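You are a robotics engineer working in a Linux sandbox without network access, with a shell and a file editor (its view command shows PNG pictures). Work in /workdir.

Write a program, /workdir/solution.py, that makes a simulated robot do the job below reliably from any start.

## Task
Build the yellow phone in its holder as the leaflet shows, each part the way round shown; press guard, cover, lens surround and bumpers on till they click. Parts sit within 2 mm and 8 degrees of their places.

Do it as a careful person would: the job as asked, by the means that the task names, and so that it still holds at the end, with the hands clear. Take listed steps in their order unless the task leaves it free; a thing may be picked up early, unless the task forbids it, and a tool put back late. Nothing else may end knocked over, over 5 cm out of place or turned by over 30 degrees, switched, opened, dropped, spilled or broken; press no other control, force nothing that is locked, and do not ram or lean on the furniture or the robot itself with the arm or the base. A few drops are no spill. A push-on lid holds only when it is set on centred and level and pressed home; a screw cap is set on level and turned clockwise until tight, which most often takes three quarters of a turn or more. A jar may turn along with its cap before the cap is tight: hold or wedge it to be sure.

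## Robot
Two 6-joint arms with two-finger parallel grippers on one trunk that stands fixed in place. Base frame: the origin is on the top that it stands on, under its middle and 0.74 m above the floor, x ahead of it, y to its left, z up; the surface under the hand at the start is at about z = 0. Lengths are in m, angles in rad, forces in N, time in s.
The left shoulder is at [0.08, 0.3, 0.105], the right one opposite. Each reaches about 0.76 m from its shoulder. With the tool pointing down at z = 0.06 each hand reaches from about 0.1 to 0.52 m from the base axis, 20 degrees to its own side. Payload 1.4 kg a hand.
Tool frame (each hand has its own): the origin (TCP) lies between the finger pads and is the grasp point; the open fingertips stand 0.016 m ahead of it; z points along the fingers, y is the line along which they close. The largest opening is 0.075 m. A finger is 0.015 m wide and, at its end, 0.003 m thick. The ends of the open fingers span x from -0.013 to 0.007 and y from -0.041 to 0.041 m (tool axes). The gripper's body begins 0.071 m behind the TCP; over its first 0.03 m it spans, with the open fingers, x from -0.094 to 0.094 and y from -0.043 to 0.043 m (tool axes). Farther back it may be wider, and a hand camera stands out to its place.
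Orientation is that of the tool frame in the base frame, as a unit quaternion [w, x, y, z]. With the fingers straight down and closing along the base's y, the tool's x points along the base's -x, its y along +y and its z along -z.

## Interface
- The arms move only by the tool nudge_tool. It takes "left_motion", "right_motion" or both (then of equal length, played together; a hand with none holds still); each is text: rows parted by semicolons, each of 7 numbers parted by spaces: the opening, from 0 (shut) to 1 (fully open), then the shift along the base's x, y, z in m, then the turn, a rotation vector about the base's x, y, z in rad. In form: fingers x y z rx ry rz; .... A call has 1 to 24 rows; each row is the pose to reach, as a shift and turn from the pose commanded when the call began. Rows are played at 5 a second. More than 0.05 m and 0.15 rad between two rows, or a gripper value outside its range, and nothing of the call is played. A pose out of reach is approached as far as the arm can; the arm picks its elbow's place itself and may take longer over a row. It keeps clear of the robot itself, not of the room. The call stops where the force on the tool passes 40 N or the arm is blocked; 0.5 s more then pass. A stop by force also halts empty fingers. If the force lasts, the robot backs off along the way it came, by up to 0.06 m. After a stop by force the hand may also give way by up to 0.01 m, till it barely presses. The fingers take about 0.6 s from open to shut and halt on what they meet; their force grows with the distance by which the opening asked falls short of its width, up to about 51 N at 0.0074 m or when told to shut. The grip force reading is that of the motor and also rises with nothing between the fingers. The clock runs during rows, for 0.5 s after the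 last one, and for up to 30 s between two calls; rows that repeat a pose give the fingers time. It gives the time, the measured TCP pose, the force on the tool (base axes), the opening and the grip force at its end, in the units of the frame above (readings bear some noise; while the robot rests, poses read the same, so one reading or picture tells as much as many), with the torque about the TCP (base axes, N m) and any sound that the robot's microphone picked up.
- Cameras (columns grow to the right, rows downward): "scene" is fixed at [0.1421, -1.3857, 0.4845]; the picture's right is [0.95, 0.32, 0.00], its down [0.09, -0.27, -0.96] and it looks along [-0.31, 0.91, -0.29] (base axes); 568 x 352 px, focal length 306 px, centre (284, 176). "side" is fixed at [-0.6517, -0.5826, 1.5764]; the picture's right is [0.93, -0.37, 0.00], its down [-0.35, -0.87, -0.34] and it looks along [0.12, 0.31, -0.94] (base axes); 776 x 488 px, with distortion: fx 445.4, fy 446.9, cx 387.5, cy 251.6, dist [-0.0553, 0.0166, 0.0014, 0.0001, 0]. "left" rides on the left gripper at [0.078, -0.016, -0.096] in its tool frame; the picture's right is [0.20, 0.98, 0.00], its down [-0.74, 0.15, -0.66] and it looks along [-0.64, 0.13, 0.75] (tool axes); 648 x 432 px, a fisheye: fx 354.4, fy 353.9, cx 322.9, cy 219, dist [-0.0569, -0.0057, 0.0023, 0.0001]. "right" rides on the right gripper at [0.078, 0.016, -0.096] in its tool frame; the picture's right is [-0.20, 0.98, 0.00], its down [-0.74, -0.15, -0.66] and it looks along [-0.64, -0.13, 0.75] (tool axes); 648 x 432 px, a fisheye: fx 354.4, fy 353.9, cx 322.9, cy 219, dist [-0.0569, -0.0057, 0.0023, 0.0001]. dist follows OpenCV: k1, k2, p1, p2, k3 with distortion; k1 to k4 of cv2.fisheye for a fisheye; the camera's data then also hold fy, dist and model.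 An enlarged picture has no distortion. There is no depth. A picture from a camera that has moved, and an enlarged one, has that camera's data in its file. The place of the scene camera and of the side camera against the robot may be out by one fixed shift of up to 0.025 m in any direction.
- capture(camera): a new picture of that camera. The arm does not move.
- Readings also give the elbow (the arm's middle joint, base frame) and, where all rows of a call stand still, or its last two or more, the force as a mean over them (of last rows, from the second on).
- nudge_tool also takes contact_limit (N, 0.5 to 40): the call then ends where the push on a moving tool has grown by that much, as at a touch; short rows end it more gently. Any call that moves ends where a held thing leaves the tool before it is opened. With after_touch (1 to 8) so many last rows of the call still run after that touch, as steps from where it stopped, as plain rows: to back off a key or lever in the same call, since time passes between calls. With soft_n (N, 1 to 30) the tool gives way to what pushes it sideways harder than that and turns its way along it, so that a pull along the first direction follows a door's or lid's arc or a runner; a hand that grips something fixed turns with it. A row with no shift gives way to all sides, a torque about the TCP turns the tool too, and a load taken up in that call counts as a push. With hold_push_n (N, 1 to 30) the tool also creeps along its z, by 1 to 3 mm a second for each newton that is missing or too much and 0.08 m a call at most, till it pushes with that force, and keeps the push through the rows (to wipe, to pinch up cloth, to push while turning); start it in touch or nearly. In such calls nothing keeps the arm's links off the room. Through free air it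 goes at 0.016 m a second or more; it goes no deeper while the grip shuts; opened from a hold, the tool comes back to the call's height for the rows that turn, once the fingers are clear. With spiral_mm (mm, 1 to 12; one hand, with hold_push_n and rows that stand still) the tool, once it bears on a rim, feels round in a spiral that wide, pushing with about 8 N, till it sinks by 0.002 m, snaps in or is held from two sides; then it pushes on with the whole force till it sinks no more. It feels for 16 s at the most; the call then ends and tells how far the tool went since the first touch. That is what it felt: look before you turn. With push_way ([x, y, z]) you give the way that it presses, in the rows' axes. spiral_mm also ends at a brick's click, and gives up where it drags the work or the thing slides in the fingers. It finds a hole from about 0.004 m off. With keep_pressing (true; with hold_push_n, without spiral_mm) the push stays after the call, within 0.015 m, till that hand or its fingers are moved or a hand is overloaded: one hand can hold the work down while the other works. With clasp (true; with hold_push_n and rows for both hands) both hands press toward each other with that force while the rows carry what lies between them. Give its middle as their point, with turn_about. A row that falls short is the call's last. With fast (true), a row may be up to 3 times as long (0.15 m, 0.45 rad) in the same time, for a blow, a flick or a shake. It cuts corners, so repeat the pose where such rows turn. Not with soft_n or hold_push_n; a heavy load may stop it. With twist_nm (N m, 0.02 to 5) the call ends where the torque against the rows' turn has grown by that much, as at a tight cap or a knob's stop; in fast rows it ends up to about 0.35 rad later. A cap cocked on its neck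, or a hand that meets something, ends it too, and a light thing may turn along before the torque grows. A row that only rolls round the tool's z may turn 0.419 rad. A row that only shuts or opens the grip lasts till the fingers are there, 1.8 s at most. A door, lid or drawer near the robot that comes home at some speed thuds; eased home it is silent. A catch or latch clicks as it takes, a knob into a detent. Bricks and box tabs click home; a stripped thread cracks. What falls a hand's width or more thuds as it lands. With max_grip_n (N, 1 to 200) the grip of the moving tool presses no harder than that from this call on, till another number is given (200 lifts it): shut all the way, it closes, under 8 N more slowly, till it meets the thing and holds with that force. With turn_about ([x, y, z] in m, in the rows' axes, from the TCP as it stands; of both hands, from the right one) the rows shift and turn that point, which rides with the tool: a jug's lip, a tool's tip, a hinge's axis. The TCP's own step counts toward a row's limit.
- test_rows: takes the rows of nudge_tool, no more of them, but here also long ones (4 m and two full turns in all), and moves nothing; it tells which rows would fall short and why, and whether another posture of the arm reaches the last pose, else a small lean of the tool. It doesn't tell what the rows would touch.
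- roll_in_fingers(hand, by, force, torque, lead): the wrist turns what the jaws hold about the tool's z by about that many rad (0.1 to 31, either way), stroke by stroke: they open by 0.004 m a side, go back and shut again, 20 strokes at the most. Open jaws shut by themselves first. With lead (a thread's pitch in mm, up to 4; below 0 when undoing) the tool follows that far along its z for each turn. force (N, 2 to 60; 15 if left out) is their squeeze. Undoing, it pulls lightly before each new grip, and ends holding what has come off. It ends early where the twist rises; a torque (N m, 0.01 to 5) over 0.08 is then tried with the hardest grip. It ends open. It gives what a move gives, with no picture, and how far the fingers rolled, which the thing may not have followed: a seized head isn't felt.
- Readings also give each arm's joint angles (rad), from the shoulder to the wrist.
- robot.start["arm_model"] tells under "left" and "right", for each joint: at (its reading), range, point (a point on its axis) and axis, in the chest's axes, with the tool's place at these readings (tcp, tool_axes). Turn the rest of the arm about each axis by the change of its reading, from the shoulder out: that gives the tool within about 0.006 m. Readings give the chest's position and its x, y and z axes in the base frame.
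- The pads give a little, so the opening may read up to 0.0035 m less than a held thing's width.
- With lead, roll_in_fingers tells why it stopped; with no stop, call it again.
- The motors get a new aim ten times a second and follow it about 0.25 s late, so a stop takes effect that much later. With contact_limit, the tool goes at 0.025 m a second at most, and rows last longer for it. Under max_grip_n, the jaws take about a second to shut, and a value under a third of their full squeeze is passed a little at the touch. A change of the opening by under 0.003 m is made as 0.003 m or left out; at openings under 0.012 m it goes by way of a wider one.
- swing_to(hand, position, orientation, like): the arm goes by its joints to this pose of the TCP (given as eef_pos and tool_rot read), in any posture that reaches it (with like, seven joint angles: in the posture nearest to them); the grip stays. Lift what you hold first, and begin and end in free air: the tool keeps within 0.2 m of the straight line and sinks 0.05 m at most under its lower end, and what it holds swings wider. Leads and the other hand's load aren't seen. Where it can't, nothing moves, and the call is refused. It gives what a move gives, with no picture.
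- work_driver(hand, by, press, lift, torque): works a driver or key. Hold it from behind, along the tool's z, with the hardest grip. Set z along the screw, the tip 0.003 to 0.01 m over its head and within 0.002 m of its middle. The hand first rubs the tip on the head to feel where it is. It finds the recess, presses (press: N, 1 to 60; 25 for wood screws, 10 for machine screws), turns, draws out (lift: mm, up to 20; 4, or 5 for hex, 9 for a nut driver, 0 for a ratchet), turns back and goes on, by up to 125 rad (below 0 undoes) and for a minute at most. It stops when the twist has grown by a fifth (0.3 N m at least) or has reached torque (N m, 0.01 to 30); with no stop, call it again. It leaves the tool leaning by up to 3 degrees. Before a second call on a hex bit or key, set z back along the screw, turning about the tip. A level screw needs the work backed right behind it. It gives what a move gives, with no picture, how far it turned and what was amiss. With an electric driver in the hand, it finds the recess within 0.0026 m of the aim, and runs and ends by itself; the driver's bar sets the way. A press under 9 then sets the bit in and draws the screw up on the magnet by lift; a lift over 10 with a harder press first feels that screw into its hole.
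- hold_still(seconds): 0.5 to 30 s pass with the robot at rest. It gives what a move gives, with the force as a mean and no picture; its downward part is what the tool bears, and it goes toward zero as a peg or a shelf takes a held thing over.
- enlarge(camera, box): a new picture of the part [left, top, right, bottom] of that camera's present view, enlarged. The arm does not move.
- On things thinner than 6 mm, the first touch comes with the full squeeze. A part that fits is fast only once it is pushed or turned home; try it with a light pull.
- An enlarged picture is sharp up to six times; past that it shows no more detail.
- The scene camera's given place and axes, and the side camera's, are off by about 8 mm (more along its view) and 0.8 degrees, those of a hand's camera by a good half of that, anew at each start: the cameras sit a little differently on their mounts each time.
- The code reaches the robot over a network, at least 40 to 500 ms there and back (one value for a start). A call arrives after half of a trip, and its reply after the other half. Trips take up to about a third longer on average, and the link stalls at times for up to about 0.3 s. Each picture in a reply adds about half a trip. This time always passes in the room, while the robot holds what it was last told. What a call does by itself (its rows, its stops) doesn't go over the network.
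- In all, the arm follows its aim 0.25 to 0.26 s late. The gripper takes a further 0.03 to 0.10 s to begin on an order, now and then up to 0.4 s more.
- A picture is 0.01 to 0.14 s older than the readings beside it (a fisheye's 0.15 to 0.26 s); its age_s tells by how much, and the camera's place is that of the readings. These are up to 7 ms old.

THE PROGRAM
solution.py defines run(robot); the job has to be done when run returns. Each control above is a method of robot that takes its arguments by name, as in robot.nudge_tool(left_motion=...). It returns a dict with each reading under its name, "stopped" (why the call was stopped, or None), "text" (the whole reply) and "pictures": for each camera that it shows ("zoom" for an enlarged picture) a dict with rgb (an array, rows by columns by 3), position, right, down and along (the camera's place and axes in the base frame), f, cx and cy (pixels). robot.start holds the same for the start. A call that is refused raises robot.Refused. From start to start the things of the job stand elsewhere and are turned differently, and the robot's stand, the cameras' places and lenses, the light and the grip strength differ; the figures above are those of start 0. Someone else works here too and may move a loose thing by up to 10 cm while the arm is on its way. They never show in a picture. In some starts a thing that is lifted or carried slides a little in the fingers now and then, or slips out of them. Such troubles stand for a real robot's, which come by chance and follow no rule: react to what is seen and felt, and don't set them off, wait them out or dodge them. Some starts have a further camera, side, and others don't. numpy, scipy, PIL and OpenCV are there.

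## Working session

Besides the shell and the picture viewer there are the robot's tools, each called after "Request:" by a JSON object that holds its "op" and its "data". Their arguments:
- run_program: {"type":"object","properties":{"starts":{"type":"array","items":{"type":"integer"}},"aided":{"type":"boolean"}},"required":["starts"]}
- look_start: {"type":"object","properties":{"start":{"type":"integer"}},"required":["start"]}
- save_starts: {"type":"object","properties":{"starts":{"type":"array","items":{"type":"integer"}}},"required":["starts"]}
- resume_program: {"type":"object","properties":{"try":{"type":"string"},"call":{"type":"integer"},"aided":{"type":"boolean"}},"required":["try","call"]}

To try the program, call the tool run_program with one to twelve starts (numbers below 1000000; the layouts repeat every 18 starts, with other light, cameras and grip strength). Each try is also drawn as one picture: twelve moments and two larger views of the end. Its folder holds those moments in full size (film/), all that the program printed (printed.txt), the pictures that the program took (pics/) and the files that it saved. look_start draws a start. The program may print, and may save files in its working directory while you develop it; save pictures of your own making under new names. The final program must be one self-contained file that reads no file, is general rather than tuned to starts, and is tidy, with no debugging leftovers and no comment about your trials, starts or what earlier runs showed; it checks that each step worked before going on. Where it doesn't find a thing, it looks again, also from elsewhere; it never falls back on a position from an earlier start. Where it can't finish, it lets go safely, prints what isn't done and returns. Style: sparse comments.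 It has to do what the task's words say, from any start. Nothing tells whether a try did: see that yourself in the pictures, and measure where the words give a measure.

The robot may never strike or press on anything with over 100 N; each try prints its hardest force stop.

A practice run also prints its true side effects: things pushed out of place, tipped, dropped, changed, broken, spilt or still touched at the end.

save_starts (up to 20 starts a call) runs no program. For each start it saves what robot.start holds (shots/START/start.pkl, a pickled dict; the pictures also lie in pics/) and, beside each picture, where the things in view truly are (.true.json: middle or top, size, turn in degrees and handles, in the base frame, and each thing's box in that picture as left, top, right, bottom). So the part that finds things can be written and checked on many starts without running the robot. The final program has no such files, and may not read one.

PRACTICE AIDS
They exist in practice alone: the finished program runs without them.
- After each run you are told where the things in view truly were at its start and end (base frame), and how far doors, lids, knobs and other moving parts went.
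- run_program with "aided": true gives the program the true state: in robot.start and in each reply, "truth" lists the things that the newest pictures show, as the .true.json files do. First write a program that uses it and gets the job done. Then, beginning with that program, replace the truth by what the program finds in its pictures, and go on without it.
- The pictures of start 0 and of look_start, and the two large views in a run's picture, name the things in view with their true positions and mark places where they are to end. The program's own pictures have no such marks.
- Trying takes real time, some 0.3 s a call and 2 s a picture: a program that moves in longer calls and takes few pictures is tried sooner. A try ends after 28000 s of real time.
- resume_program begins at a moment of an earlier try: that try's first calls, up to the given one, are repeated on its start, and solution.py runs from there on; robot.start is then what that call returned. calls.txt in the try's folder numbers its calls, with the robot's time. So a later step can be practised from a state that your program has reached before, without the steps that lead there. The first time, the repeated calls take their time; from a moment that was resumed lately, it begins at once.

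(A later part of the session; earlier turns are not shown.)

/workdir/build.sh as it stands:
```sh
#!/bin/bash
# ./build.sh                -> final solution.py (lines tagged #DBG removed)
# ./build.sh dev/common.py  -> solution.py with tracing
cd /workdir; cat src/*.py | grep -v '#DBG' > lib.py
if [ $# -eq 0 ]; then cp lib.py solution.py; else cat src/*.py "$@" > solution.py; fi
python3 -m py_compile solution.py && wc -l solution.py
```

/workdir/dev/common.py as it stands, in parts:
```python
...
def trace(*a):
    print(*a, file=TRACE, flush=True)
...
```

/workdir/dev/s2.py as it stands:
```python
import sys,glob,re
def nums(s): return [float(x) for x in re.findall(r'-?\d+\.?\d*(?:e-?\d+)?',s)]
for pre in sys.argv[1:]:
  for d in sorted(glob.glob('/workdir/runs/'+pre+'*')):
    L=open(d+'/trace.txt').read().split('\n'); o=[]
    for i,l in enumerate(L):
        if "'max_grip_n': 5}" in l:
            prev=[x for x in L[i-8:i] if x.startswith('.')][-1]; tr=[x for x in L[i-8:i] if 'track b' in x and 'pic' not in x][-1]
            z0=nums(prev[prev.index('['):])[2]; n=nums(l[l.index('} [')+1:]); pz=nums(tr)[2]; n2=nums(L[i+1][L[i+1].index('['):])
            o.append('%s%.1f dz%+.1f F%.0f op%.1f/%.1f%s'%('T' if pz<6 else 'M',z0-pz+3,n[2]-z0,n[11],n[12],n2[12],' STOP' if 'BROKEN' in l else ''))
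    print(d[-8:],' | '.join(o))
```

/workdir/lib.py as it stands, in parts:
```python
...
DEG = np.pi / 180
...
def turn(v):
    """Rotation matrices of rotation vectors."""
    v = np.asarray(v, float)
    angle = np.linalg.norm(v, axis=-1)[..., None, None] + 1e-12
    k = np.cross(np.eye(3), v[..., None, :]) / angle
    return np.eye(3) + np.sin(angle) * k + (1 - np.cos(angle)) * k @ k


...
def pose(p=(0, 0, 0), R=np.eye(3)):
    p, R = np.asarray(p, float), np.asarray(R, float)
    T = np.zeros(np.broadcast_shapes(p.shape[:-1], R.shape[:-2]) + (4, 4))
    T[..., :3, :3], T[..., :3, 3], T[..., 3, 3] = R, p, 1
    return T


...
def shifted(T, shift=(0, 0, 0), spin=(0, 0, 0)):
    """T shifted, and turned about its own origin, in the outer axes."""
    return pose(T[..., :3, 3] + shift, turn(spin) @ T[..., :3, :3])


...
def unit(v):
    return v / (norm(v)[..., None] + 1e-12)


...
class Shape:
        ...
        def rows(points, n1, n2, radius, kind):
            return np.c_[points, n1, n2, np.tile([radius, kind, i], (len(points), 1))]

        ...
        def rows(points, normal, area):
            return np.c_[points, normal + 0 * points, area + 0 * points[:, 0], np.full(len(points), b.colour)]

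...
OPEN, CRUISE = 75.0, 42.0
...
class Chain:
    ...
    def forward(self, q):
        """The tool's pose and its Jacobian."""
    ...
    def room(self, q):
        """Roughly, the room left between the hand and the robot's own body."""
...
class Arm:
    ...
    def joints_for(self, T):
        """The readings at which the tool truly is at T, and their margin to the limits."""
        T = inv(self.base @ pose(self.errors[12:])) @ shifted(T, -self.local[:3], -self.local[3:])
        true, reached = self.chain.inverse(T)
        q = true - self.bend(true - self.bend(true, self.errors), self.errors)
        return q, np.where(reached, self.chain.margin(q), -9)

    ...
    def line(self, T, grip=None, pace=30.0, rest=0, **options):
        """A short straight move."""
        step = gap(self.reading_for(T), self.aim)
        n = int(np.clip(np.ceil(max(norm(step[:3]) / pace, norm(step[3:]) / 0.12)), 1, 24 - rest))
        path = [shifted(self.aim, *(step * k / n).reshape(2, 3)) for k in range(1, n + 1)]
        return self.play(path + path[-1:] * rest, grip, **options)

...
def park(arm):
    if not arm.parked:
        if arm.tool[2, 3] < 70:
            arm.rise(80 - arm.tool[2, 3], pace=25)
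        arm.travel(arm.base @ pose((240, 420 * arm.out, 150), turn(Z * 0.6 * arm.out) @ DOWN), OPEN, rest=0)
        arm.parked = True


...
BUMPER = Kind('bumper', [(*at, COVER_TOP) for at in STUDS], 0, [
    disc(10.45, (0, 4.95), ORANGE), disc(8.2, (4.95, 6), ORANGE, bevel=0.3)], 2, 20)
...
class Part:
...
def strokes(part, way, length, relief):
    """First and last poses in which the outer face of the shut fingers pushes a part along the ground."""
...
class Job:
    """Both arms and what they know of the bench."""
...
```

```bash
cd /workdir && cat dev/off.py | sed -n 25,60p; cat > dev/e23.py <<'EOF'
def _run(robot):
    job = Job(robot); F = np.array([370, -60, 0.])
    for arm in job.arms: park(arm)
    for arm in job.arms: arm.base = pose(-F)
    arm = job.arms[1]
    part = Part(BUMPER, pose((-245.5, -256, 0)))
    relief = job.bench.relief()
    from collections import Counter
    texts = Counter()
    for a in np.arange(0, 360, 22.5):
        way = turn(Z * a * DEG) @ X; line = []
        for tools in strokes(part, way, 45, relief):
            start, end = tools
            q, margins = arm.joints_for(tools); room = arm.chain.room(q)
            if margins.min() < 0.0: continue
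            inward = unit((arm.shoulder - start[:3, 3]) * (1, 1, 0)); above = shifted(start, CRUISE * Z)
            poses = shifted(np.array([shifted(above, -70 * inward), above, start, end]), 0 * inward)
            q, m = arm.joints_for(poses)
            if m.min() <= 0: line.append('M%d' % m.argmin()); continue
            t = robot.test_rows(**arm.rows(arm.chain.forward(q)[0], 0))['text']
            texts[t[:300]] += 1
            line.append(('ok' if 'short' not in t else 'x') + '(%.0f,%.0f|%.1f,%.1f)' % (*room, *start[:2, 2]))
        trace(a, ' '.join(line))
    for t, n in texts.most_common(12): trace(n, t)
EOF
./build.sh dev/common.py dev/e23.py
```

```text
            if k in t['name']: F=np.r_[np.array(t['centre'][:2])*1000-o,0]
    bench=Bench(); foot=pose((200,0,0))
    for t in T.values():
        c=np.array(t['centre'])*1000-F
        if 'leaflet' in t['name']: foot=pose((c[0]-96.5,c[1],0))
        for k,kind in NAMES.items():
            if k in t['name']:
                z=t['foot_top_z'][0]*1000; P=Part(kind,pose((c[0],c[1],z),turn(Z*(t['yaw']+90)*DEG))); P.tilt=t['tilt']
                if t['tilt']>3:
                    R=turn(Z*(t['yaw']+90)*DEG)@turn(X*t['tilt']*DEG); P.T=pose(c-R[:,2]*kind.size[2]/2,R); P.T[2,3]+=max(z,0)-P.bottom
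                bench.parts.append(P)
                if z>14: bench.add_stand(P)
    bench.add_leaflet(foot); bench.foot=foot
    robot=types.SimpleNamespace(start=pickle.load(open(f'shots/{s}/start.pkl','rb')))
    arms=[Arm(robot,x,bench.fixed) for x in ('left','right')]
    for a in arms: a.base=pose(-F)
    return bench,arms,F
2200 solution.py
```

Request:
{"op": "run_program", "data": {"starts": [9]}}

```text
start 9: the program ran to its end; ended at 73 s after 609 calls; force stops 0; side effects: none; picture: runs/028_start9/film.png
truly, at the start (base frame, m): large camera module middle [0.391, 0.186, 0.013], turned -47.0 degrees; blue camera module middle [0.38, 0.234, 0.004], turned -143.0 degrees; red earpiece middle [0.282, 0.119, 0.012], turned -119.0 degrees; black loudspeaker middle [0.356, -0.163, 0.013], turned 37.0 degrees; green port board middle [0.365, -0.23, 0.018], turned -90.0 degrees; green logic board middle [0.45, 0.075, 0.018], turned -90.0 degrees; orange-banded battery middle [0.489, -0.201, 0.013], turned -131.0 degrees; white board guard middle [0.45, 0.145, 0.018], turned -90.0 degrees; ribbed back cover middle [0.48, -0.06, 0.019], turned -90.0 degrees; silver lens surround middle [0.465, -0.275, 0.018], turned -90.0 degrees; orange corner bumper middle [0.27, -0.349, 0.003], turned 11.0 degrees; orange corner bumper middle [0.263, -0.304, 0.012], turned -22.0 degrees; purple screen cloth middle [0.467, 0.408, 0.014], its own corners [[0.36, 0.452, 0.009], [0.376, 0.429, 0.001], [0.546, 0.384, 0.001], [0.541, 0.49, 0.001]], 36% lying open; yellow polishing cloth middle [0.458, -0.489, 0.016], its own corners [[0.453, -0.492, 0.001], [0.412, -0.581, 0.002], [0.473, -0.597, 0.009], [0.538, -0.372, 0.003]], 36% lying open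; yellow phone frame middle [0.37, -0.06, 0.016], turned -90.0 degrees; blue work board middle [0.38, -0.06, 0.009], turned -90.0 degrees
truly, at the end (base frame, m): large camera module middle [0.391, 0.186, 0.013], turned -47.0 degrees; blue camera module middle [0.38, 0.234, 0.004], turned -143.0 degrees; red earpiece middle [0.282, 0.119, 0.012], turned -119.0 degrees; black loudspeaker middle [0.356, -0.163, 0.013], turned 37.0 degrees; green port board middle [0.365, -0.23, 0.018], turned -90.0 degrees; green logic board middle [0.45, 0.075, 0.018], turned -90.0 degrees; orange-banded battery middle [0.489, -0.201, 0.013], turned -131.0 degrees; white board guard middle [0.45, 0.145, 0.018], turned -90.0 degrees; ribbed back cover middle [0.48, -0.06, 0.019], turned -90.0 degrees; silver lens surround middle [0.465, -0.275, 0.018], turned -90.0 degrees; orange corner bumper middle [0.127, -0.317, 0.003], turned -70.0 degrees; orange corner bumper middle [0.27, -0.349, 0.003], turned 11.0 degrees; orange corner bumper middle [0.263, -0.304, 0.012], turned -22.0 degrees; purple screen cloth middle [0.467, 0.408, 0.014], its own corners [[0.36, 0.452, 0.009], [0.376, 0.429, 0.001], [0.546, 0.384, 0.001], [0.541, 0.49, 0.001]], 36% lying open; yellow polishing cloth middle [0.458, -0.489, 0.016], its own corners [[0.453, -0.492, 0.001], [0.412, -0.581, 0.002], [0.473, -0.597, 0.009], [0.538, -0.372, 0.003]], 36% lying open; grey work board middle [0.42, -0.325, -0.156], turned -90.0 degrees
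```

```bash
cd /workdir && grep -v '^\.' runs/028_start9/trace.txt | cut -c1-900
```

```text
0.0 x(-64,-17|0.0,0.0) x(-78,-32|0.3,0.0) x(-91,-46|0.5,0.0) x(-99,-58|0.7,0.0) x(-61,-16|0.0,0.1) x(-75,-30|0.3,0.1) x(-86,-44|0.5,0.1) x(-93,-55|0.7,0.1) x(-66,-18|0.0,-0.1) x(-81,-33|0.3,-0.1) M1 x(-58,-14|0.0,0.3) x(-70,-28|0.2,0.3) x(-80,-41|0.5,0.3) x(-86,-52|0.7,0.3) x(-66,-18|0.0,-0.3) x(-81,-33|0.2,-0.3) x(-55,-12|0.0,0.4) x(-66,-25|0.2,0.4) x(-74,-38|0.5,0.4) M1 x(-52,-10|0.0,0.5) x(-62,-23|0.2,0.5) x(-50,-9|0.0,0.6) x(-64,-17|0.0,0.0) M1 M1 M0 x(-66,-18|0.0,-0.1) x(-81,-33|0.3,-0.1) M1 M0 x(-61,-15|0.0,0.1) M1 x(-67,-19|0.0,-0.3) x(-81,-33|0.2,-0.3) x(-96,-48|0.5,-0.3) x(-107,-59|0.7,-0.3) M1 x(-67,-19|0.0,-0.4) x(-81,-33|0.2,-0.4) x(-94,-47|0.5,-0.4) x(-66,-19|0.0,-0.5) x(-79,-32|0.2,-0.5) x(-65,-18|0.0,-0.6)
22.5 x(-61,-21|0.0,0.0) x(-71,-35|0.2,0.1) x(-77,-47|0.5,0.2) x(-79,-57|0.7,0.3) x(-56,-18|-0.1,0.1) x(-64,-31|0.2,0.2) x(-70,-43|0.4,0.3) x(-71,-52|0.6,0.4) x(-67,-24|0.1,-0.1) x(-78,-38|0.3,-0.0) x(-85,-51|0.5,0.1) x(-86,-61|0.7,0.1) x(-50,-14|-0.1,0.3) x(-58,-27|0.1,0.3) x(-63,-38|0.3,0.4) x(-64,-47|0.5,0.5) x(-71,-26|0.1,-0.3) x(-83,-41|0.3,-0.2) M1 M1 x(-45,-11|-0.2,0.4) x(-62,-22|0.1,0.5) x(-56,-49|0.3,0.6) x(-74,-28|0.2,-0.4) M1 x(-41,-8|-0.2,0.5) x(-64,-19|0.0,0.5) M1 x(-39,-6|-0.2,0.5) M1 M1 M0 M0 M0 x(-71,-26|0.1,-0.3) M1 M1 M0 x(-74,-28|0.2,-0.4) x(-86,-42|0.4,-0.3) M0 x(-76,-29|0.2,-0.5) x(-88,-42|0.4,-0.4) x(-77,-30|0.2,-0.5)
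45.0 x(-57,-28|0.0,0.0) x(-61,-40|0.2,0.2) x(-61,-49|0.4,0.4) x(-58,-55|0.5,0.5) x(-50,-24|-0.1,0.1) x(-53,-34|0.1,0.3) x(-53,-46|0.3,0.4) x(-51,-48|0.4,0.6) x(-65,-33|0.1,-0.1) x(-69,-45|0.3,0.1) x(-68,-55|0.4,0.3) x(-65,-62|0.6,0.4) x(-50,-18|-0.2,0.2) x(-59,-35|-0.0,0.4) x(-46,-63|0.1,0.5) x(-44,-52|0.3,0.7) x(-72,-37|0.2,-0.2) x(-76,-50|0.4,-0.0) x(-76,-60|0.5,0.1) x(-72,-68|0.7,0.3) x(-49,-14|-0.3,0.3) x(-56,-36|-0.1,0.5) x(-40,-62|0.0,0.6) x(-78,-41|0.3,-0.3) x(-83,-53|0.5,-0.1) M1 x(-79,-72|0.7,0.2) x(-41,-10|-0.4,0.4) x(-45,-32|-0.2,0.5) M1 M1 x(-34,-8|-0.4,0.4) M0 M0 M0 M0 M0 M1 M0 M1 M1 x(-83,-44|0.4,-0.4)
67.5 x(-53,-39|0.0,0.0) x(-50,-46|0.1,0.2) x(-45,-51|0.2,0.5) x(-39,-53|0.3,0.7) x(-57,-32|-0.1,0.1) x(-42,-51|-0.0,0.3) x(-38,-53|0.1,0.5) x(-33,-45|0.1,0.7) x(-61,-45|0.1,-0.1) x(-58,-53|0.2,0.2) x(-52,-58|0.3,0.4) x(-45,-60|0.4,0.6) x(-68,-27|-0.3,0.1) x(-36,-59|-0.2,0.3) x(-31,-54|-0.1,0.5) x(-27,-38|0.0,0.7) x(-68,-51|0.3,-0.1) x(-65,-60|0.3,0.1) x(-58,-65|0.4,0.3) x(-51,-67|0.5,0.5) x(-53,-24|-0.4,0.2) x(-30,-51|-0.3,0.4) x(-26,-43|-0.2,0.6) x(-75,-56|0.4,-0.2) x(-71,-65|0.5,0.1) x(-64,-71|0.6,0.3) x(-58,-75|0.6,0.4) x(-25,-39|-0.4,0.4) x(-82,-60|0.5,-0.2) M1 x(-64,-81|0.7,0.4) x(-70,-86|0.8,0.3) M0 x(-39,-61|0.3,0.7) M0 x(-45,-60|0.4,0.6) M0 M1 x(-51,-67|0.5,0.5) M0 M0 M0 M1
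90.0 x(-48,-51|0.0,0.0) x(-40,-54|0.0,0.3) x(-31,-53|0.0,0.5) x(-23,-50|0.0,0.7) x(-41,-47|-0.1,0.0) x(-34,-54|-0.1,0.3) x(-25,-46|-0.1,0.5) x(-18,-43|-0.1,0.7) x(-55,-59|0.1,-0.0) x(-47,-62|0.1,0.3) x(-37,-61|0.1,0.5) x(-28,-57|0.1,0.7) x(-43,-53|-0.3,0.0) x(-27,-59|-0.3,0.2) x(-20,-38|-0.3,0.5) x(-17,-36|-0.3,0.7) x(-62,-66|0.3,-0.0) x(-52,-69|0.3,0.2) x(-42,-68|0.3,0.5) x(-33,-64|0.3,0.7) x(-38,-47|-0.4,0.0) x(-22,-49|-0.4,0.2) x(-17,-32|-0.4,0.5) x(-68,-72|0.4,-0.0) x(-58,-76|0.4,0.2) x(-47,-75|0.4,0.5) x(-38,-72|0.4,0.6) x(-73,-78|0.5,-0.0) x(-63,-82|0.5,0.2) x(-52,-82|0.5,0.4) x(-43,-79|0.5,0.6) x(-57,-88|0.6,0.4) x(-48,-85|0.6,0.5) x(-31,-56|0.0,0.5) x(-23,-50|0.0,0.7) x(-36,-60|0.1,0.5) x(-28,-57|0.1,0.7) M0 x(-17,-42|-0.1,0.7) M0 x(-41,-67|0.3,0.5) x(-32,-64|0.3,0.7) M0 M1 x(-46,-74|0.4,0.5) M0
112.5 x(-44,-65|0.0,0.0) x(-32,-62|-0.1,0.2) x(-20,-55|-0.2,0.5) x(-12,-48|-0.3,0.7) x(-38,-57|-0.1,-0.1) x(-27,-54|-0.2,0.2) x(-16,-48|-0.3,0.4) x(-12,-42|-0.4,0.6) x(-49,-73|0.1,0.1) x(-37,-69|0.0,0.3) x(-24,-61|-0.1,0.5) x(-14,-54|-0.1,0.7) x(-32,-61|-0.3,-0.1) x(-22,-47|-0.3,0.1) x(-12,-42|-0.4,0.3) x(-54,-81|0.3,0.1) x(-41,-76|0.2,0.3) x(-28,-67|0.1,0.5) x(-18,-59|-0.0,0.7) x(-27,-64|-0.4,-0.2) x(-18,-41|-0.5,0.1) x(-58,-87|0.4,0.2) x(-44,-82|0.3,0.4) x(-32,-73|0.2,0.6) x(-21,-65|0.1,0.8) x(-48,-88|0.4,0.4) x(-35,-79|0.3,0.6) x(-26,-70|0.3,0.8) x(-39,-83|0.4,0.6) x(-30,-75|0.4,0.7) x(-32,-61|-0.1,0.2) x(-20,-55|-0.2,0.5) x(-11,-48|-0.3,0.7) x(-37,-69|0.0,0.3) x(-24,-61|-0.1,0.5) x(-14,-53|-0.1,0.7) x(-16,-48|-0.3,0.4) M0 x(-41,-75|0.2,0.3) x(-28,-67|0.1,0.5) x(-17,-59|-0.0,0.7) x(-11,-42|-0.4,0.3) M0 x(-44,-81|0.3,0.4) x(-31,-72|0.2,0.6) M0 x(-46,-85|0.4,0.4) M0
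135.0 x(-41,-78|0.0,0.0) x(-27,-68|-0.2,0.2) x(-13,-56|-0.4,0.4) M0 x(-37,-71|-0.1,-0.1) x(-23,-62|-0.3,0.1) x(-10,-52|-0.4,0.3) M0 x(-44,-84|0.1,0.1) x(-29,-73|-0.1,0.3) x(-15,-60|-0.3,0.4) M0 x(-33,-64|-0.2,-0.2) x(-20,-57|-0.4,-0.0) x(-8,-47|-0.5,0.1) x(-46,-90|0.2,0.2) x(-31,-77|0.0,0.4) x(-17,-64|-0.1,0.5) M0 x(-29,-58|-0.3,-0.3) x(-17,-52|-0.5,-0.1) x(-48,-94|0.3,0.3) x(-33,-80|0.1,0.5) x(-19,-67|-0.0,0.6) M0 x(-35,-82|0.2,0.5) x(-21,-69|0.1,0.7) M1 x(-23,-71|0.2,0.7) M1 x(-41,-78|0.0,0.0) x(-27,-68|-0.2,0.2) x(-13,-56|-0.4,0.4) M0 x(-43,-84|0.1,0.1) x(-29,-73|-0.1,0.3) x(-15,-60|-0.3,0.4) M0 x(-23,-62|-0.3,0.1) x(-10,-52|-0.4,0.3) M0 x(-46,-89|0.2,0.2) x(-31,-77|0.0,0.4) x(-17,-63|-0.1,0.5) x(-7,-53|-0.3,0.7) x(-8,-47|-0.5,0.1) M0 x(-47,-92|0.3,0.3) x(-33,-80|0.1,0.5) x(-19,-66|-0.0,0.6) M0 M0 x(-47,-94|0.4,0.4) x(-34,-81|0.2,0.5) M0 x(-48,-95|0.4,0.4)
157.5 x(-39,-86|0.0,0.0) x(-24,-72|-0.2,0.1) x(-10,-57|-0.5,0.2) M0 x(-38,-83|-0.1,-0.1) x(-23,-69|-0.3,-0.0) x(-8,-55|-0.5,0.1) M0 x(-40,-88|0.1,0.1) x(-24,-72|-0.2,0.2) x(-10,-58|-0.4,0.3) M0 x(-36,-79|-0.1,-0.3) x(-21,-66|-0.3,-0.2) x(-7,-53|-0.5,-0.1) M0 x(-40,-87|0.1,0.3) x(-24,-72|-0.1,0.3) x(-10,-58|-0.3,0.4) M0 x(-33,-74|-0.2,-0.4) x(-20,-64|-0.4,-0.3) x(-7,-53|-0.6,-0.2) x(-24,-72|-0.1,0.5) x(-11,-58|-0.3,0.6) M0 x(-31,-71|-0.2,-0.5) x(-19,-61|-0.4,-0.4) x(-11,-58|-0.2,0.7) M0 x(-30,-68|-0.2,-0.5) M1 M0 x(-39,-86|0.0,0.0) x(-24,-71|-0.2,0.1) x(-9,-57|-0.5,0.2) M0 x(-39,-87|0.1,0.1) x(-24,-72|-0.2,0.2) x(-10,-58|-0.4,0.3) M0 x(-38,-83|-0.1,-0.1) x(-23,-69|-0.3,-0.0) x(-8,-55|-0.5,0.1) M0 x(-39,-87|0.1,0.3) x(-25,-72|-0.1,0.3) x(-10,-58|-0.3,0.4) M0 x(-21,-66|-0.3,-0.2) x(-7,-53|-0.5,-0.1) M0 x(-38,-85|0.2,0.4) x(-25,-72|-0.1,0.5) x(-11,-58|-0.3,0.6) x(-20,-63|-0.4,-0.3) x(-7,-53|
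180.0 x(-39,-85|0.0,0.0) x(-24,-71|-0.3,-0.0) x(-10,-57|-0.5,-0.0) M0 x(-40,-88|0.0,-0.1) x(-25,-73|-0.3,-0.1) x(-11,-58|-0.5,-0.1) M0 x(-37,-80|-0.0,0.1) x(-23,-68|-0.3,0.1) x(-8,-54|-0.5,0.1) M0 x(-41,-89|0.0,-0.3) x(-26,-74|-0.2,-0.3) x(-12,-60|-0.5,-0.3) M0 x(-21,-64|-0.2,0.3) x(-7,-52|-0.5,0.3) M0 x(-40,-88|0.0,-0.4) x(-26,-74|-0.2,-0.4) x(-12,-60|-0.5,-0.4) x(-6,-52|-0.5,0.4) M0 x(-40,-87|0.0,-0.5) x(-26,-74|-0.2,-0.5) M1 M0 x(-39,-86|0.0,-0.6) M0 x(-40,-85|0.0,0.0) x(-24,-71|-0.3,-0.0) x(-10,-57|-0.5,-0.0) M0 x(-37,-81|-0.0,0.1) x(-23,-68|-0.3,0.1) x(-9,-55|-0.5,0.1) M0 x(-41,-88|0.0,-0.1) x(-25,-73|-0.3,-0.1) x(-11,-59|-0.5,-0.1) M0 x(-35,-75|-0.0,0.3) x(-21,-64|-0.2,0.3) x(-7,-52|-0.5,0.3) M0 x(-41,-89|0.0,-0.3) x(-26,-74|-0.2,-0.3) x(-12,-60|-0.5,-0.3) M0 x(-32,-70|-0.0,0.4) x(-19,-61|-0.2,0.4) x(-6,-53|-0.5,0.4) x(-26,-74|-0.2,-0.4) x(-12,-60|-0.5,-0.4) M0 x(-30,-66|-0.0,0.5) 
202.5 x(-28,-66|-0.2,-0.1) x(-14,-56|-0.5,-0.2) M0 x(-44,-81|0.1,-0.1) x(-31,-72|-0.2,-0.2) x(-17,-60|-0.4,-0.3) x(-8,-50|-0.6,-0.4) x(-24,-60|-0.3,0.0) x(-11,-51|-0.5,-0.1) M0 x(-48,-88|0.1,-0.3) x(-33,-77|-0.1,-0.3) x(-19,-64|-0.3,-0.4) x(-8,-54|-0.5,-0.5) x(-8,-46|-0.5,0.1) M0 x(-49,-92|0.2,-0.4) x(-35,-81|-0.1,-0.5) x(-22,-68|-0.3,-0.6) M0 M0 x(-50,-95|0.2,-0.5) x(-37,-83|-0.0,-0.5) M0 x(-51,-97|0.2,-0.5) M0 x(-41,-75|0.0,0.0) x(-28,-67|-0.2,-0.1) x(-15,-56|-0.5,-0.2) M0 x(-37,-68|-0.1,0.1) x(-24,-60|-0.3,0.0) x(-11,-51|-0.5,-0.1) M0 x(-45,-82|0.1,-0.1) x(-31,-72|-0.2,-0.2) x(-17,-61|-0.4,-0.3) x(-8,-51|-0.6,-0.4) x(-32,-60|-0.1,0.3) x(-20,-54|-0.3,0.2) x(-9,-46|-0.5,0.1) M0 x(-48,-89|0.1,-0.3) x(-34,-77|-0.1,-0.3) x(-20,-65|-0.3,-0.4) x(-9,-54|-0.5,-0.5) x(-28,-54|-0.2,0.4) x(-17,-49|-0.4,0.3) x(-9,-44|-0.6,0.2) x(-50,-94|0.2,-0.4) x(-36,-81|-0.1,-0.5) x(-22,-68|-0.3,-0.6) x(-11,-58
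225.0 x(-34,-59|-0.2,-0.2) x(-22,-54|-0.4,-0.4) x(-13,-48|-0.5,-0.5) x(-39,-67|-0.1,-0.3) x(-27,-61|-0.3,-0.4) x(-17,-54|-0.4,-0.6) x(-18,-47|-0.4,-0.3) M0 x(-55,-76|0.2,-0.2) x(-43,-74|0.0,-0.4) x(-31,-67|-0.1,-0.5) x(-21,-60|-0.3,-0.7) M0 x(-59,-82|0.3,-0.3) x(-47,-80|0.1,-0.5) x(-35,-73|-0.0,-0.6) M0 x(-62,-87|0.4,-0.4) x(-50,-84|0.2,-0.5) x(-63,-90|0.4,-0.4) x(-45,-61|0.0,0.0) x(-34,-60|-0.2,-0.2) x(-23,-55|-0.4,-0.4) x(-13,-49|-0.5,-0.5) x(-38,-54|-0.1,0.1) x(-28,-52|-0.3,-0.1) x(-18,-48|-0.4,-0.3) x(-13,-42|-0.6,-0.4) x(-51,-69|0.1,-0.1) x(-39,-67|-0.1,-0.3) x(-27,-61|-0.3,-0.4) x(-17,-55|-0.4,-0.6) x(-32,-66|-0.2,0.2) x(-23,-45|-0.4,0.0) x(-13,-41|-0.5,-0.1) M0 x(-56,-77|0.2,-0.2) x(-44,-74|0.0,-0.4) x(-31,-68|-0.1,-0.5) x(-21,-61|-0.3,-0.7) x(-27,-62|-0.3,0.3) x(-19,-39|-0.5,0.1) x(-13,-36|-0.6,-0.0) x(-60,-84|0.3,-0.3) x(-48,-81|0.1,-0.5) x(-35,-74|-0.0,-0.6) x(-25,-67|-0.2,-0.7
247.5 M0 x(-26,-50|-0.3,-0.7) M0 x(-40,-60|-0.1,-0.5) x(-31,-58|-0.1,-0.7) M1 x(-45,-67|0.1,-0.5) x(-37,-65|-0.0,-0.7) M0 x(-60,-72|0.3,-0.4) x(-50,-73|0.2,-0.6) x(-64,-76|0.4,-0.4) x(-49,-48|0.0,0.0) x(-43,-52|-0.1,-0.2) x(-34,-53|-0.2,-0.5) x(-27,-51|-0.3,-0.7) x(-45,-43|-0.1,0.1) x(-36,-58|-0.2,-0.2) x(-28,-45|-0.3,-0.4) x(-21,-44|-0.4,-0.6) x(-56,-55|0.1,-0.1) x(-49,-60|0.0,-0.3) x(-40,-60|-0.1,-0.5) x(-32,-58|-0.1,-0.7) x(-49,-47|-0.3,0.1) x(-29,-65|-0.3,-0.1) x(-22,-38|-0.4,-0.3) x(-64,-62|0.3,-0.1) x(-56,-67|0.2,-0.3) x(-46,-68|0.1,-0.5) x(-37,-65|-0.0,-0.7) x(-42,-41|-0.4,0.2) x(-24,-52|-0.5,-0.1) x(-70,-68|0.4,-0.2) x(-61,-73|0.3,-0.4) x(-51,-74|0.2,-0.6) x(-43,-73|0.1,-0.8) x(-33,-32|-0.5,0.2) x(-20,-39|-0.5,-0.0) x(-75,-74|0.5,-0.2) x(-67,-79|0.4,-0.4) x(-57,-81|0.3,-0.6) x(-48,-80|0.3,-0.8) x(-25,-24|-0.5,0.2) M1 x(-53,-86|0.4,-0.7)
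270.0 M0 M0 x(-49,-60|0.1,-0.7) M0 M0 x(-56,-67|0.3,-0.7) M1 x(-54,-36|0.0,0.0) x(-53,-44|0.0,-0.3) x(-49,-50|0.0,-0.5) x(-44,-53|0.0,-0.7) x(-56,-30|-0.1,-0.0) x(-45,-46|-0.1,-0.3) x(-42,-55|-0.1,-0.5) x(-37,-46|-0.1,-0.7) x(-62,-42|0.1,0.0) x(-61,-51|0.1,-0.3) x(-56,-58|0.1,-0.5) x(-50,-61|0.1,-0.7) x(-69,-23|-0.3,-0.0) x(-43,-53|-0.3,-0.2) x(-35,-60|-0.3,-0.5) x(-70,-47|0.3,0.0) x(-68,-57|0.3,-0.2) x(-62,-64|0.3,-0.5) x(-56,-68|0.3,-0.7) x(-55,-18|-0.4,-0.0) x(-37,-48|-0.4,-0.2) x(-77,-52|0.4,0.0) x(-74,-62|0.4,-0.2) x(-69,-70|0.4,-0.5) x(-63,-74|0.4,-0.6) M1 x(-69,-80|0.5,-0.6) M1
292.5 M0 M0 M0 M0 M0 M1 x(-77,-66|0.5,-0.5) M1 x(-80,-39|0.5,0.2) x(-82,-40|0.5,0.2) x(-59,-26|0.0,0.0) x(-64,-38|0.1,-0.2) x(-65,-48|0.2,-0.5) x(-63,-55|0.3,-0.7) x(-52,-22|-0.1,-0.1) x(-56,-33|-0.0,-0.3) x(-57,-43|0.1,-0.5) x(-56,-49|0.1,-0.7) x(-66,-31|0.1,0.1) x(-71,-43|0.2,-0.2) x(-73,-54|0.3,-0.4) x(-70,-62|0.4,-0.6) x(-45,-17|-0.3,-0.1) x(-60,-28|-0.2,-0.3) x(-50,-56|-0.1,-0.5) x(-72,-34|0.3,0.1) x(-79,-47|0.3,-0.1) x(-80,-59|0.4,-0.3) x(-77,-67|0.5,-0.5) x(-45,-13|-0.4,-0.2) x(-62,-31|-0.3,-0.4) x(-77,-37|0.4,0.2) x(-85,-50|0.5,-0.1) M1 x(-85,-71|0.6,-0.4) M1 M1
315.0 x(-62,-20|0.0,0.0) M0 M0 x(-67,-22|0.1,0.1) M1 M0 M0 x(-70,-24|0.2,0.2) M1 x(-73,-26|0.3,0.3) x(-86,-39|0.5,0.1) x(-74,-26|0.4,0.4) x(-87,-39|0.5,0.2) x(-74,-26|0.4,0.4) x(-62,-20|0.0,0.0) x(-73,-34|0.2,-0.2) x(-81,-47|0.4,-0.4) x(-84,-57|0.5,-0.5) x(-58,-17|-0.1,-0.1) x(-67,-31|0.1,-0.3) x(-74,-43|0.3,-0.4) x(-77,-53|0.4,-0.6) x(-67,-22|0.1,0.1) x(-79,-37|0.3,-0.1) x(-88,-51|0.4,-0.3) x(-92,-61|0.6,-0.4) x(-52,-14|-0.2,-0.2) x(-61,-27|-0.0,-0.4) x(-67,-39|0.1,-0.5) x(-69,-47|0.3,-0.7) x(-70,-24|0.2,0.2) x(-84,-39|0.4,0.0) M1 M1 x(-48,-11|-0.3,-0.3) x(-56,-23|-0.1,-0.5) x(-61,-44|0.0,-0.6) x(-72,-25|0.3,0.3) M1 M1
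337.5 x(-64,-16|0.0,0.0) M1 x(-65,-17|0.1,0.1) x(-80,-32|0.3,0.0) M1 x(-62,-15|-0.1,-0.1) M1 x(-65,-17|0.1,0.3) x(-80,-32|0.3,0.2) x(-94,-46|0.5,0.1) M1 x(-65,-17|0.2,0.4) x(-78,-31|0.4,0.3) x(-91,-45|0.6,0.2) x(-63,-16|0.2,0.5) x(-76,-30|0.4,0.4) x(-62,-16|0.2,0.5) x(-64,-17|0.0,0.0) x(-79,-32|0.2,-0.1) M1 x(-103,-58|0.7,-0.3) x(-63,-16|-0.1,-0.1) x(-77,-31|0.2,-0.2) x(-89,-45|0.4,-0.3) x(-98,-56|0.6,-0.4) x(-65,-17|0.1,0.1) x(-80,-32|0.3,0.0) M1 M1 x(-60,-14|-0.1,-0.3) x(-73,-29|0.1,-0.3) x(-84,-43|0.3,-0.4) x(-91,-53|0.5,-0.5) x(-65,-17|0.1,0.3) x(-80,-32|0.3,0.2) x(-57,-13|-0.2,-0.4) x(-69,-26|0.1,-0.5) x(-79,-39|0.3,-0.6) M1 x(-65,-24|0.0,-0.5)
15 right hand would fall short: row 2, 3, 4 (row 2: the arm would meet the robot's body; short by 0.016 m and 0.0 rad; no clear posture reaches the last pose from here)
9 right hand would fall short: row 2, 3, 4 (row 2: the arm would meet the robot's body; short by 0.032 m and 0.0 rad; no clear posture reaches the last pose from here)
9 right hand would fall short: row 2, 3, 4 (row 2: the arm would meet the robot's body; short by 0.031 m and 0.0 rad; no clear posture reaches the last pose from here)
8 right hand would fall short: row 2, 3, 4 (row 2: the arm would meet the robot's body; short by 0.027 m and 0.0 rad; no clear posture reaches the last pose from here)
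7 right hand would fall short: row 2, 3, 4 (row 2: the arm would meet the robot's body; short by 0.021 m and 0.0 rad; no clear posture reaches the last pose from here)
7 right hand would fall short: row 2, 3, 4 (row 2: the arm would meet the robot's body; short by 0.013 m and 0.0 rad; no clear posture reaches the last pose from here)
7 right hand would fall short: row 2, 3, 4 (row 2: the arm would meet the robot's body; short by 0.015 m and 0.0 rad; no clear posture reaches the last pose from here)
7 right hand would fall short: row 2, 3, 4 (row 2: the arm would meet the robot's body; short by 0.02 m and 0.0 rad; no clear posture reaches the last pose from here)
7 right hand would fall short: row 2, 3, 4 (row 2: the arm would meet the robot's body; short by 0.03 m and 0.0 rad; no clear posture reaches the last pose from here)
7 right hand would fall short: row 2, 3, 4 (row 2: the arm would meet the robot's body; short by 0.052 m and 0.0 rad; no clear posture reaches the last pose from here)
7 right hand would fall short: row 2, 3, 4 (row 2: the arm would meet the robot's body; short by 0.014 m and 0.0 rad; no clear posture reaches the last pose from here)
6 right hand would fall short: row 2, 3, 4 (row 2: the arm would meet the robot's body; short by 0.07 m and 0.0 rad; no clear posture reaches the last pose from here)
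END real 103 s, cpu 14 s, 125 MB
```

```bash
cd /workdir && for s in 14 15; do grep -B7 -A9 'BROKEN.*force' runs/023_start$s/trace.txt | cut -c1-330; echo; done; python3 dev/s2.py 023 | tail -50
```

```text
.1852 r 4  [ -70.  -272.     3.1] off [-1.2  0.7 -2. ] [-0.1 -0.1 -0.2] F [0.7 0.1 0.5] op 20.9  
.1856 r 16  [ -70.6 -271.5    1.8] off [-0.7  0.2 -0.8] [-0.1 -0.1 -0.1] F [ 0.5 -0.1 -0.4] op 20.9  
.1860 r 16  [ -71.3 -271.7    0.9] off [-0.   0.4  0.1] [-0.1 -0.2 -0.2] F [-0.6 -0.2 -0.5] op 20.9  
  rig 1.00 90 [ 0.07 -0.43 -0.02] [-0.   -0.04 -0.1 ] sd [0.18 0.09 0.33]
  track bumper [ -71.2 -271.3    3. ] t0 y-4 w254 sh0.68 su0.79 [ 0.11 -0.04 -0.  ] [-0.   -0.    0.03]
  [pic 167 track]
  miss [ 0.55  0.53 -0.21]
.1863 r 2 {'max_grip_n': 5} [ -69.5 -273.9    5.9] off [-1.7  2.1 -4.7] [ 0.2 -0.1 -0.3] F [-1.6 -0.1  2. ] op 0.0 BROKEN ['stopped in row 2 (right hand): the force on the tool passed its limit at 40 N (the readings are from after the stop); the commanded pose is now the measured one']
.1864 r 2  [ -69.5 -273.9    5.9] off [-0.   0.1 -0. ] [0.  0.1 0.1] F [ 0.4 -0.5  2.9] op 0.0  
  held 0.0 10.45
!!! the fingers did not get hold of the bumper
.1865 r 2 {'max_grip_n': 200} [ -69.5 -273.9    5.9] off [-0.   0.1 -0. ] [0.  0.1 0.1] F [ 0.9 -0.1  3.9] op 0.0  
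.1867 r 7  [ -72.9 -273.3   37.3] off [ 3.5 -0.6  4.5] [-0.1 -0.9 -0. ] F [ 0.1 -0.2 -1.3] op 0.0  
.1868 r 1  [ -75.3 -273.2   38.8] off [ 2.4 -0.1  3.2] [-0.2 -0.2  0. ] F [ 0.4 -0.1 -0.8] op 0.0  
.1871 r 9  [ -74.5 -270.3   53.4] off [ 3.3 -1.   4.4] [ 0.3 -0.7  0.1] F [-1.5  0.  -0.6] op 75.0  
.1872 r 2  [ -74.3 -270.2   53.3] off [ 3.2 -1.1  4.5] [ 0.3 -0.7  0.2] F [-0.6 -0.9 -0.1] op 75.0  
  rig 1.00 107 [ 1.12 -0.01  2.59] [ 0.15 -0.16 -0.1 ] sd [0.25 0.35 0.69]

  ground -0.4595597578145816
.2468 r 16  [ -51.8 -278.5    2.6] off [-0.6  0.8 -0.8] [0.1 0.2 0.2] F [0.7 0.3 0.4] op 20.7  
.2472 r 16  [ -52.3 -277.9    2. ] off [-0.1  0.1 -0.1] [ 0.1  0.  -0.1] F [0.6 0.3 0.3] op 20.7  
  rig 1.00 60 [ 0.25 -0.25  0.36] [ 0.01 -0.01 -0.05] sd [0.27 0.09 0.54]
  track bumper [ -48.8 -280.6    2.9] t0 y-8 w265 sh0.67 su0.83 [ 0.03  0.02 -0.  ] [-0.   -0.    0.09]
  [pic 212 track]
  miss [0.42 0.15 0.53]
.2474 r 2 {'max_grip_n': 5} [ -52.3 -278.4    3.8] off [ 0.2  0.5 -1.6] [-0.1  0.  -0.1] F [1.7 0.9 0.6] op 6.0 BROKEN ['stopped in row 1 (right hand): the force on the tool passed its limit at 40 N (the readings are from after the stop); the commanded pose is now the measured one']
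.2475 r 2  [ -52.9 -279.     3.4] off [0.6 0.6 0.5] [ 0.1 -0.3  0. ] F [0.  0.1 0. ] op 7.4  
  held 7.4 10.45
.2476 r 2  [ -54.3 -279.5    8.1] off [1.3 0.5 3.4] [ 0.1 -0.5 -0.1] F [ 0.5 -0.4 -0.2] op 7.6  
.2477 r 3  [ -55.6 -279.6   38.9] off [1.6 0.3 3.2] [ 0.2 -0.7  0. ] F [-0.7 -0.2 -1. ] op 7.6  
.2483 r 24  [  29.4 -118.7   42.4] off [-0.   0.9 -0.7] [-0.2  0.2  0.2] F [-3.  -3.6 -0.9] op 7.6  
.2484 r 4  [ 26.7 -63.5  41.8] off [0.5 1.3 0.1] [-0.5  0.3  0.2] F [-2.  -2.6 -0.6] op 7.6  
.2485 r 2  [ 28.1 -63.3  36.9] off [-0.9  1.1 -1.3] [-0.6  0.3  0.3] F [-0.3 -0.6  0.9] op 7.6  
  rig 1.00 78 [-0.14  0.94  0.23] [-0.11 -0.05 -0.19] sd [0.74 0.74 2.32]
  slide bumper [ 24.1 -60.1  36.4] t1 y179 w-31 sh-0.41 su0.30 [-0.22  0.04 -0.19] [ 0.09  0.11 -0.  ]

_start10 M1.4 dz-0.4 F2 op5.8/7.9 | M1.1 dz+0.3 F-0 op5.6/7.7 | M4.3 dz-0.1 F-0 op7.4/7.6
_start11 T2.9 dz+1.0 F-0 op7.4/7.4 | M0.4 dz+0.3 F1 op7.8/7.8 | M1.2 dz+0.3 F0 op5.6/7.8 | T1.2 dz+0.2 F-0 op5.6/7.8
_start14 M1.1 dz+0.2 F-1 op7.7/7.7 | M1.1 dz+0.1 F-1 op5.7/7.9 | T0.9 dz+5.0 F2 op0.0/0.0 STOP | T0.9 dz+0.3 F0 op5.9/8.1 | T1.1 dz+0.1 F0 op5.5/7.7
_start15 M1.4 dz+0.0 F0 op7.6/7.6 | M1.9 dz+0.6 F1 op7.6/7.8 | T2.1 dz+1.8 F1 op6.0/7.4 STOP | T1.0 dz-0.1 F-0 op8.7/8.7
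_start16 M1.7 dz+0.0 F0 op8.7/8.7 | M1.4 dz-0.6 F0 op5.6/7.6
3_start3 M2.2 dz+0.2 F-0 op7.1/7.9 | T1.3 dz-0.4 F-0 op5.6/7.7 | T1.2 dz+0.0 F-1 op7.4/7.9 | T1.0 dz-0.1 F0 op5.5/7.7
3_start6 M2.0 dz+0.6 F-1 op7.8/7.8 | T1.3 dz-0.4 F0 op5.9/7.8 | M1.2 dz-0.1 F-0 op7.4/7.4 | T3.5 dz+0.6 F-0 op7.4/7.4
3_start9 T4.6 dz+0.1 F-0 op6.2/6.2 | M4.6 dz-0.1 F0 op7.5/7.5 | M1.1 dz+0.4 F-1 op5.4/7.7 | M0.9 dz+0.1 F0 op5.6/7.8 | T1.1 dz+0.7 F-0 op6.2/6.2 | M2.1 dz-0.1 F-0 op0.0/0.0 | M2.2 dz+1.4 F1 op0.0/0.0 | M1.9 dz+0.6 F-0 op0.0/0.0
```

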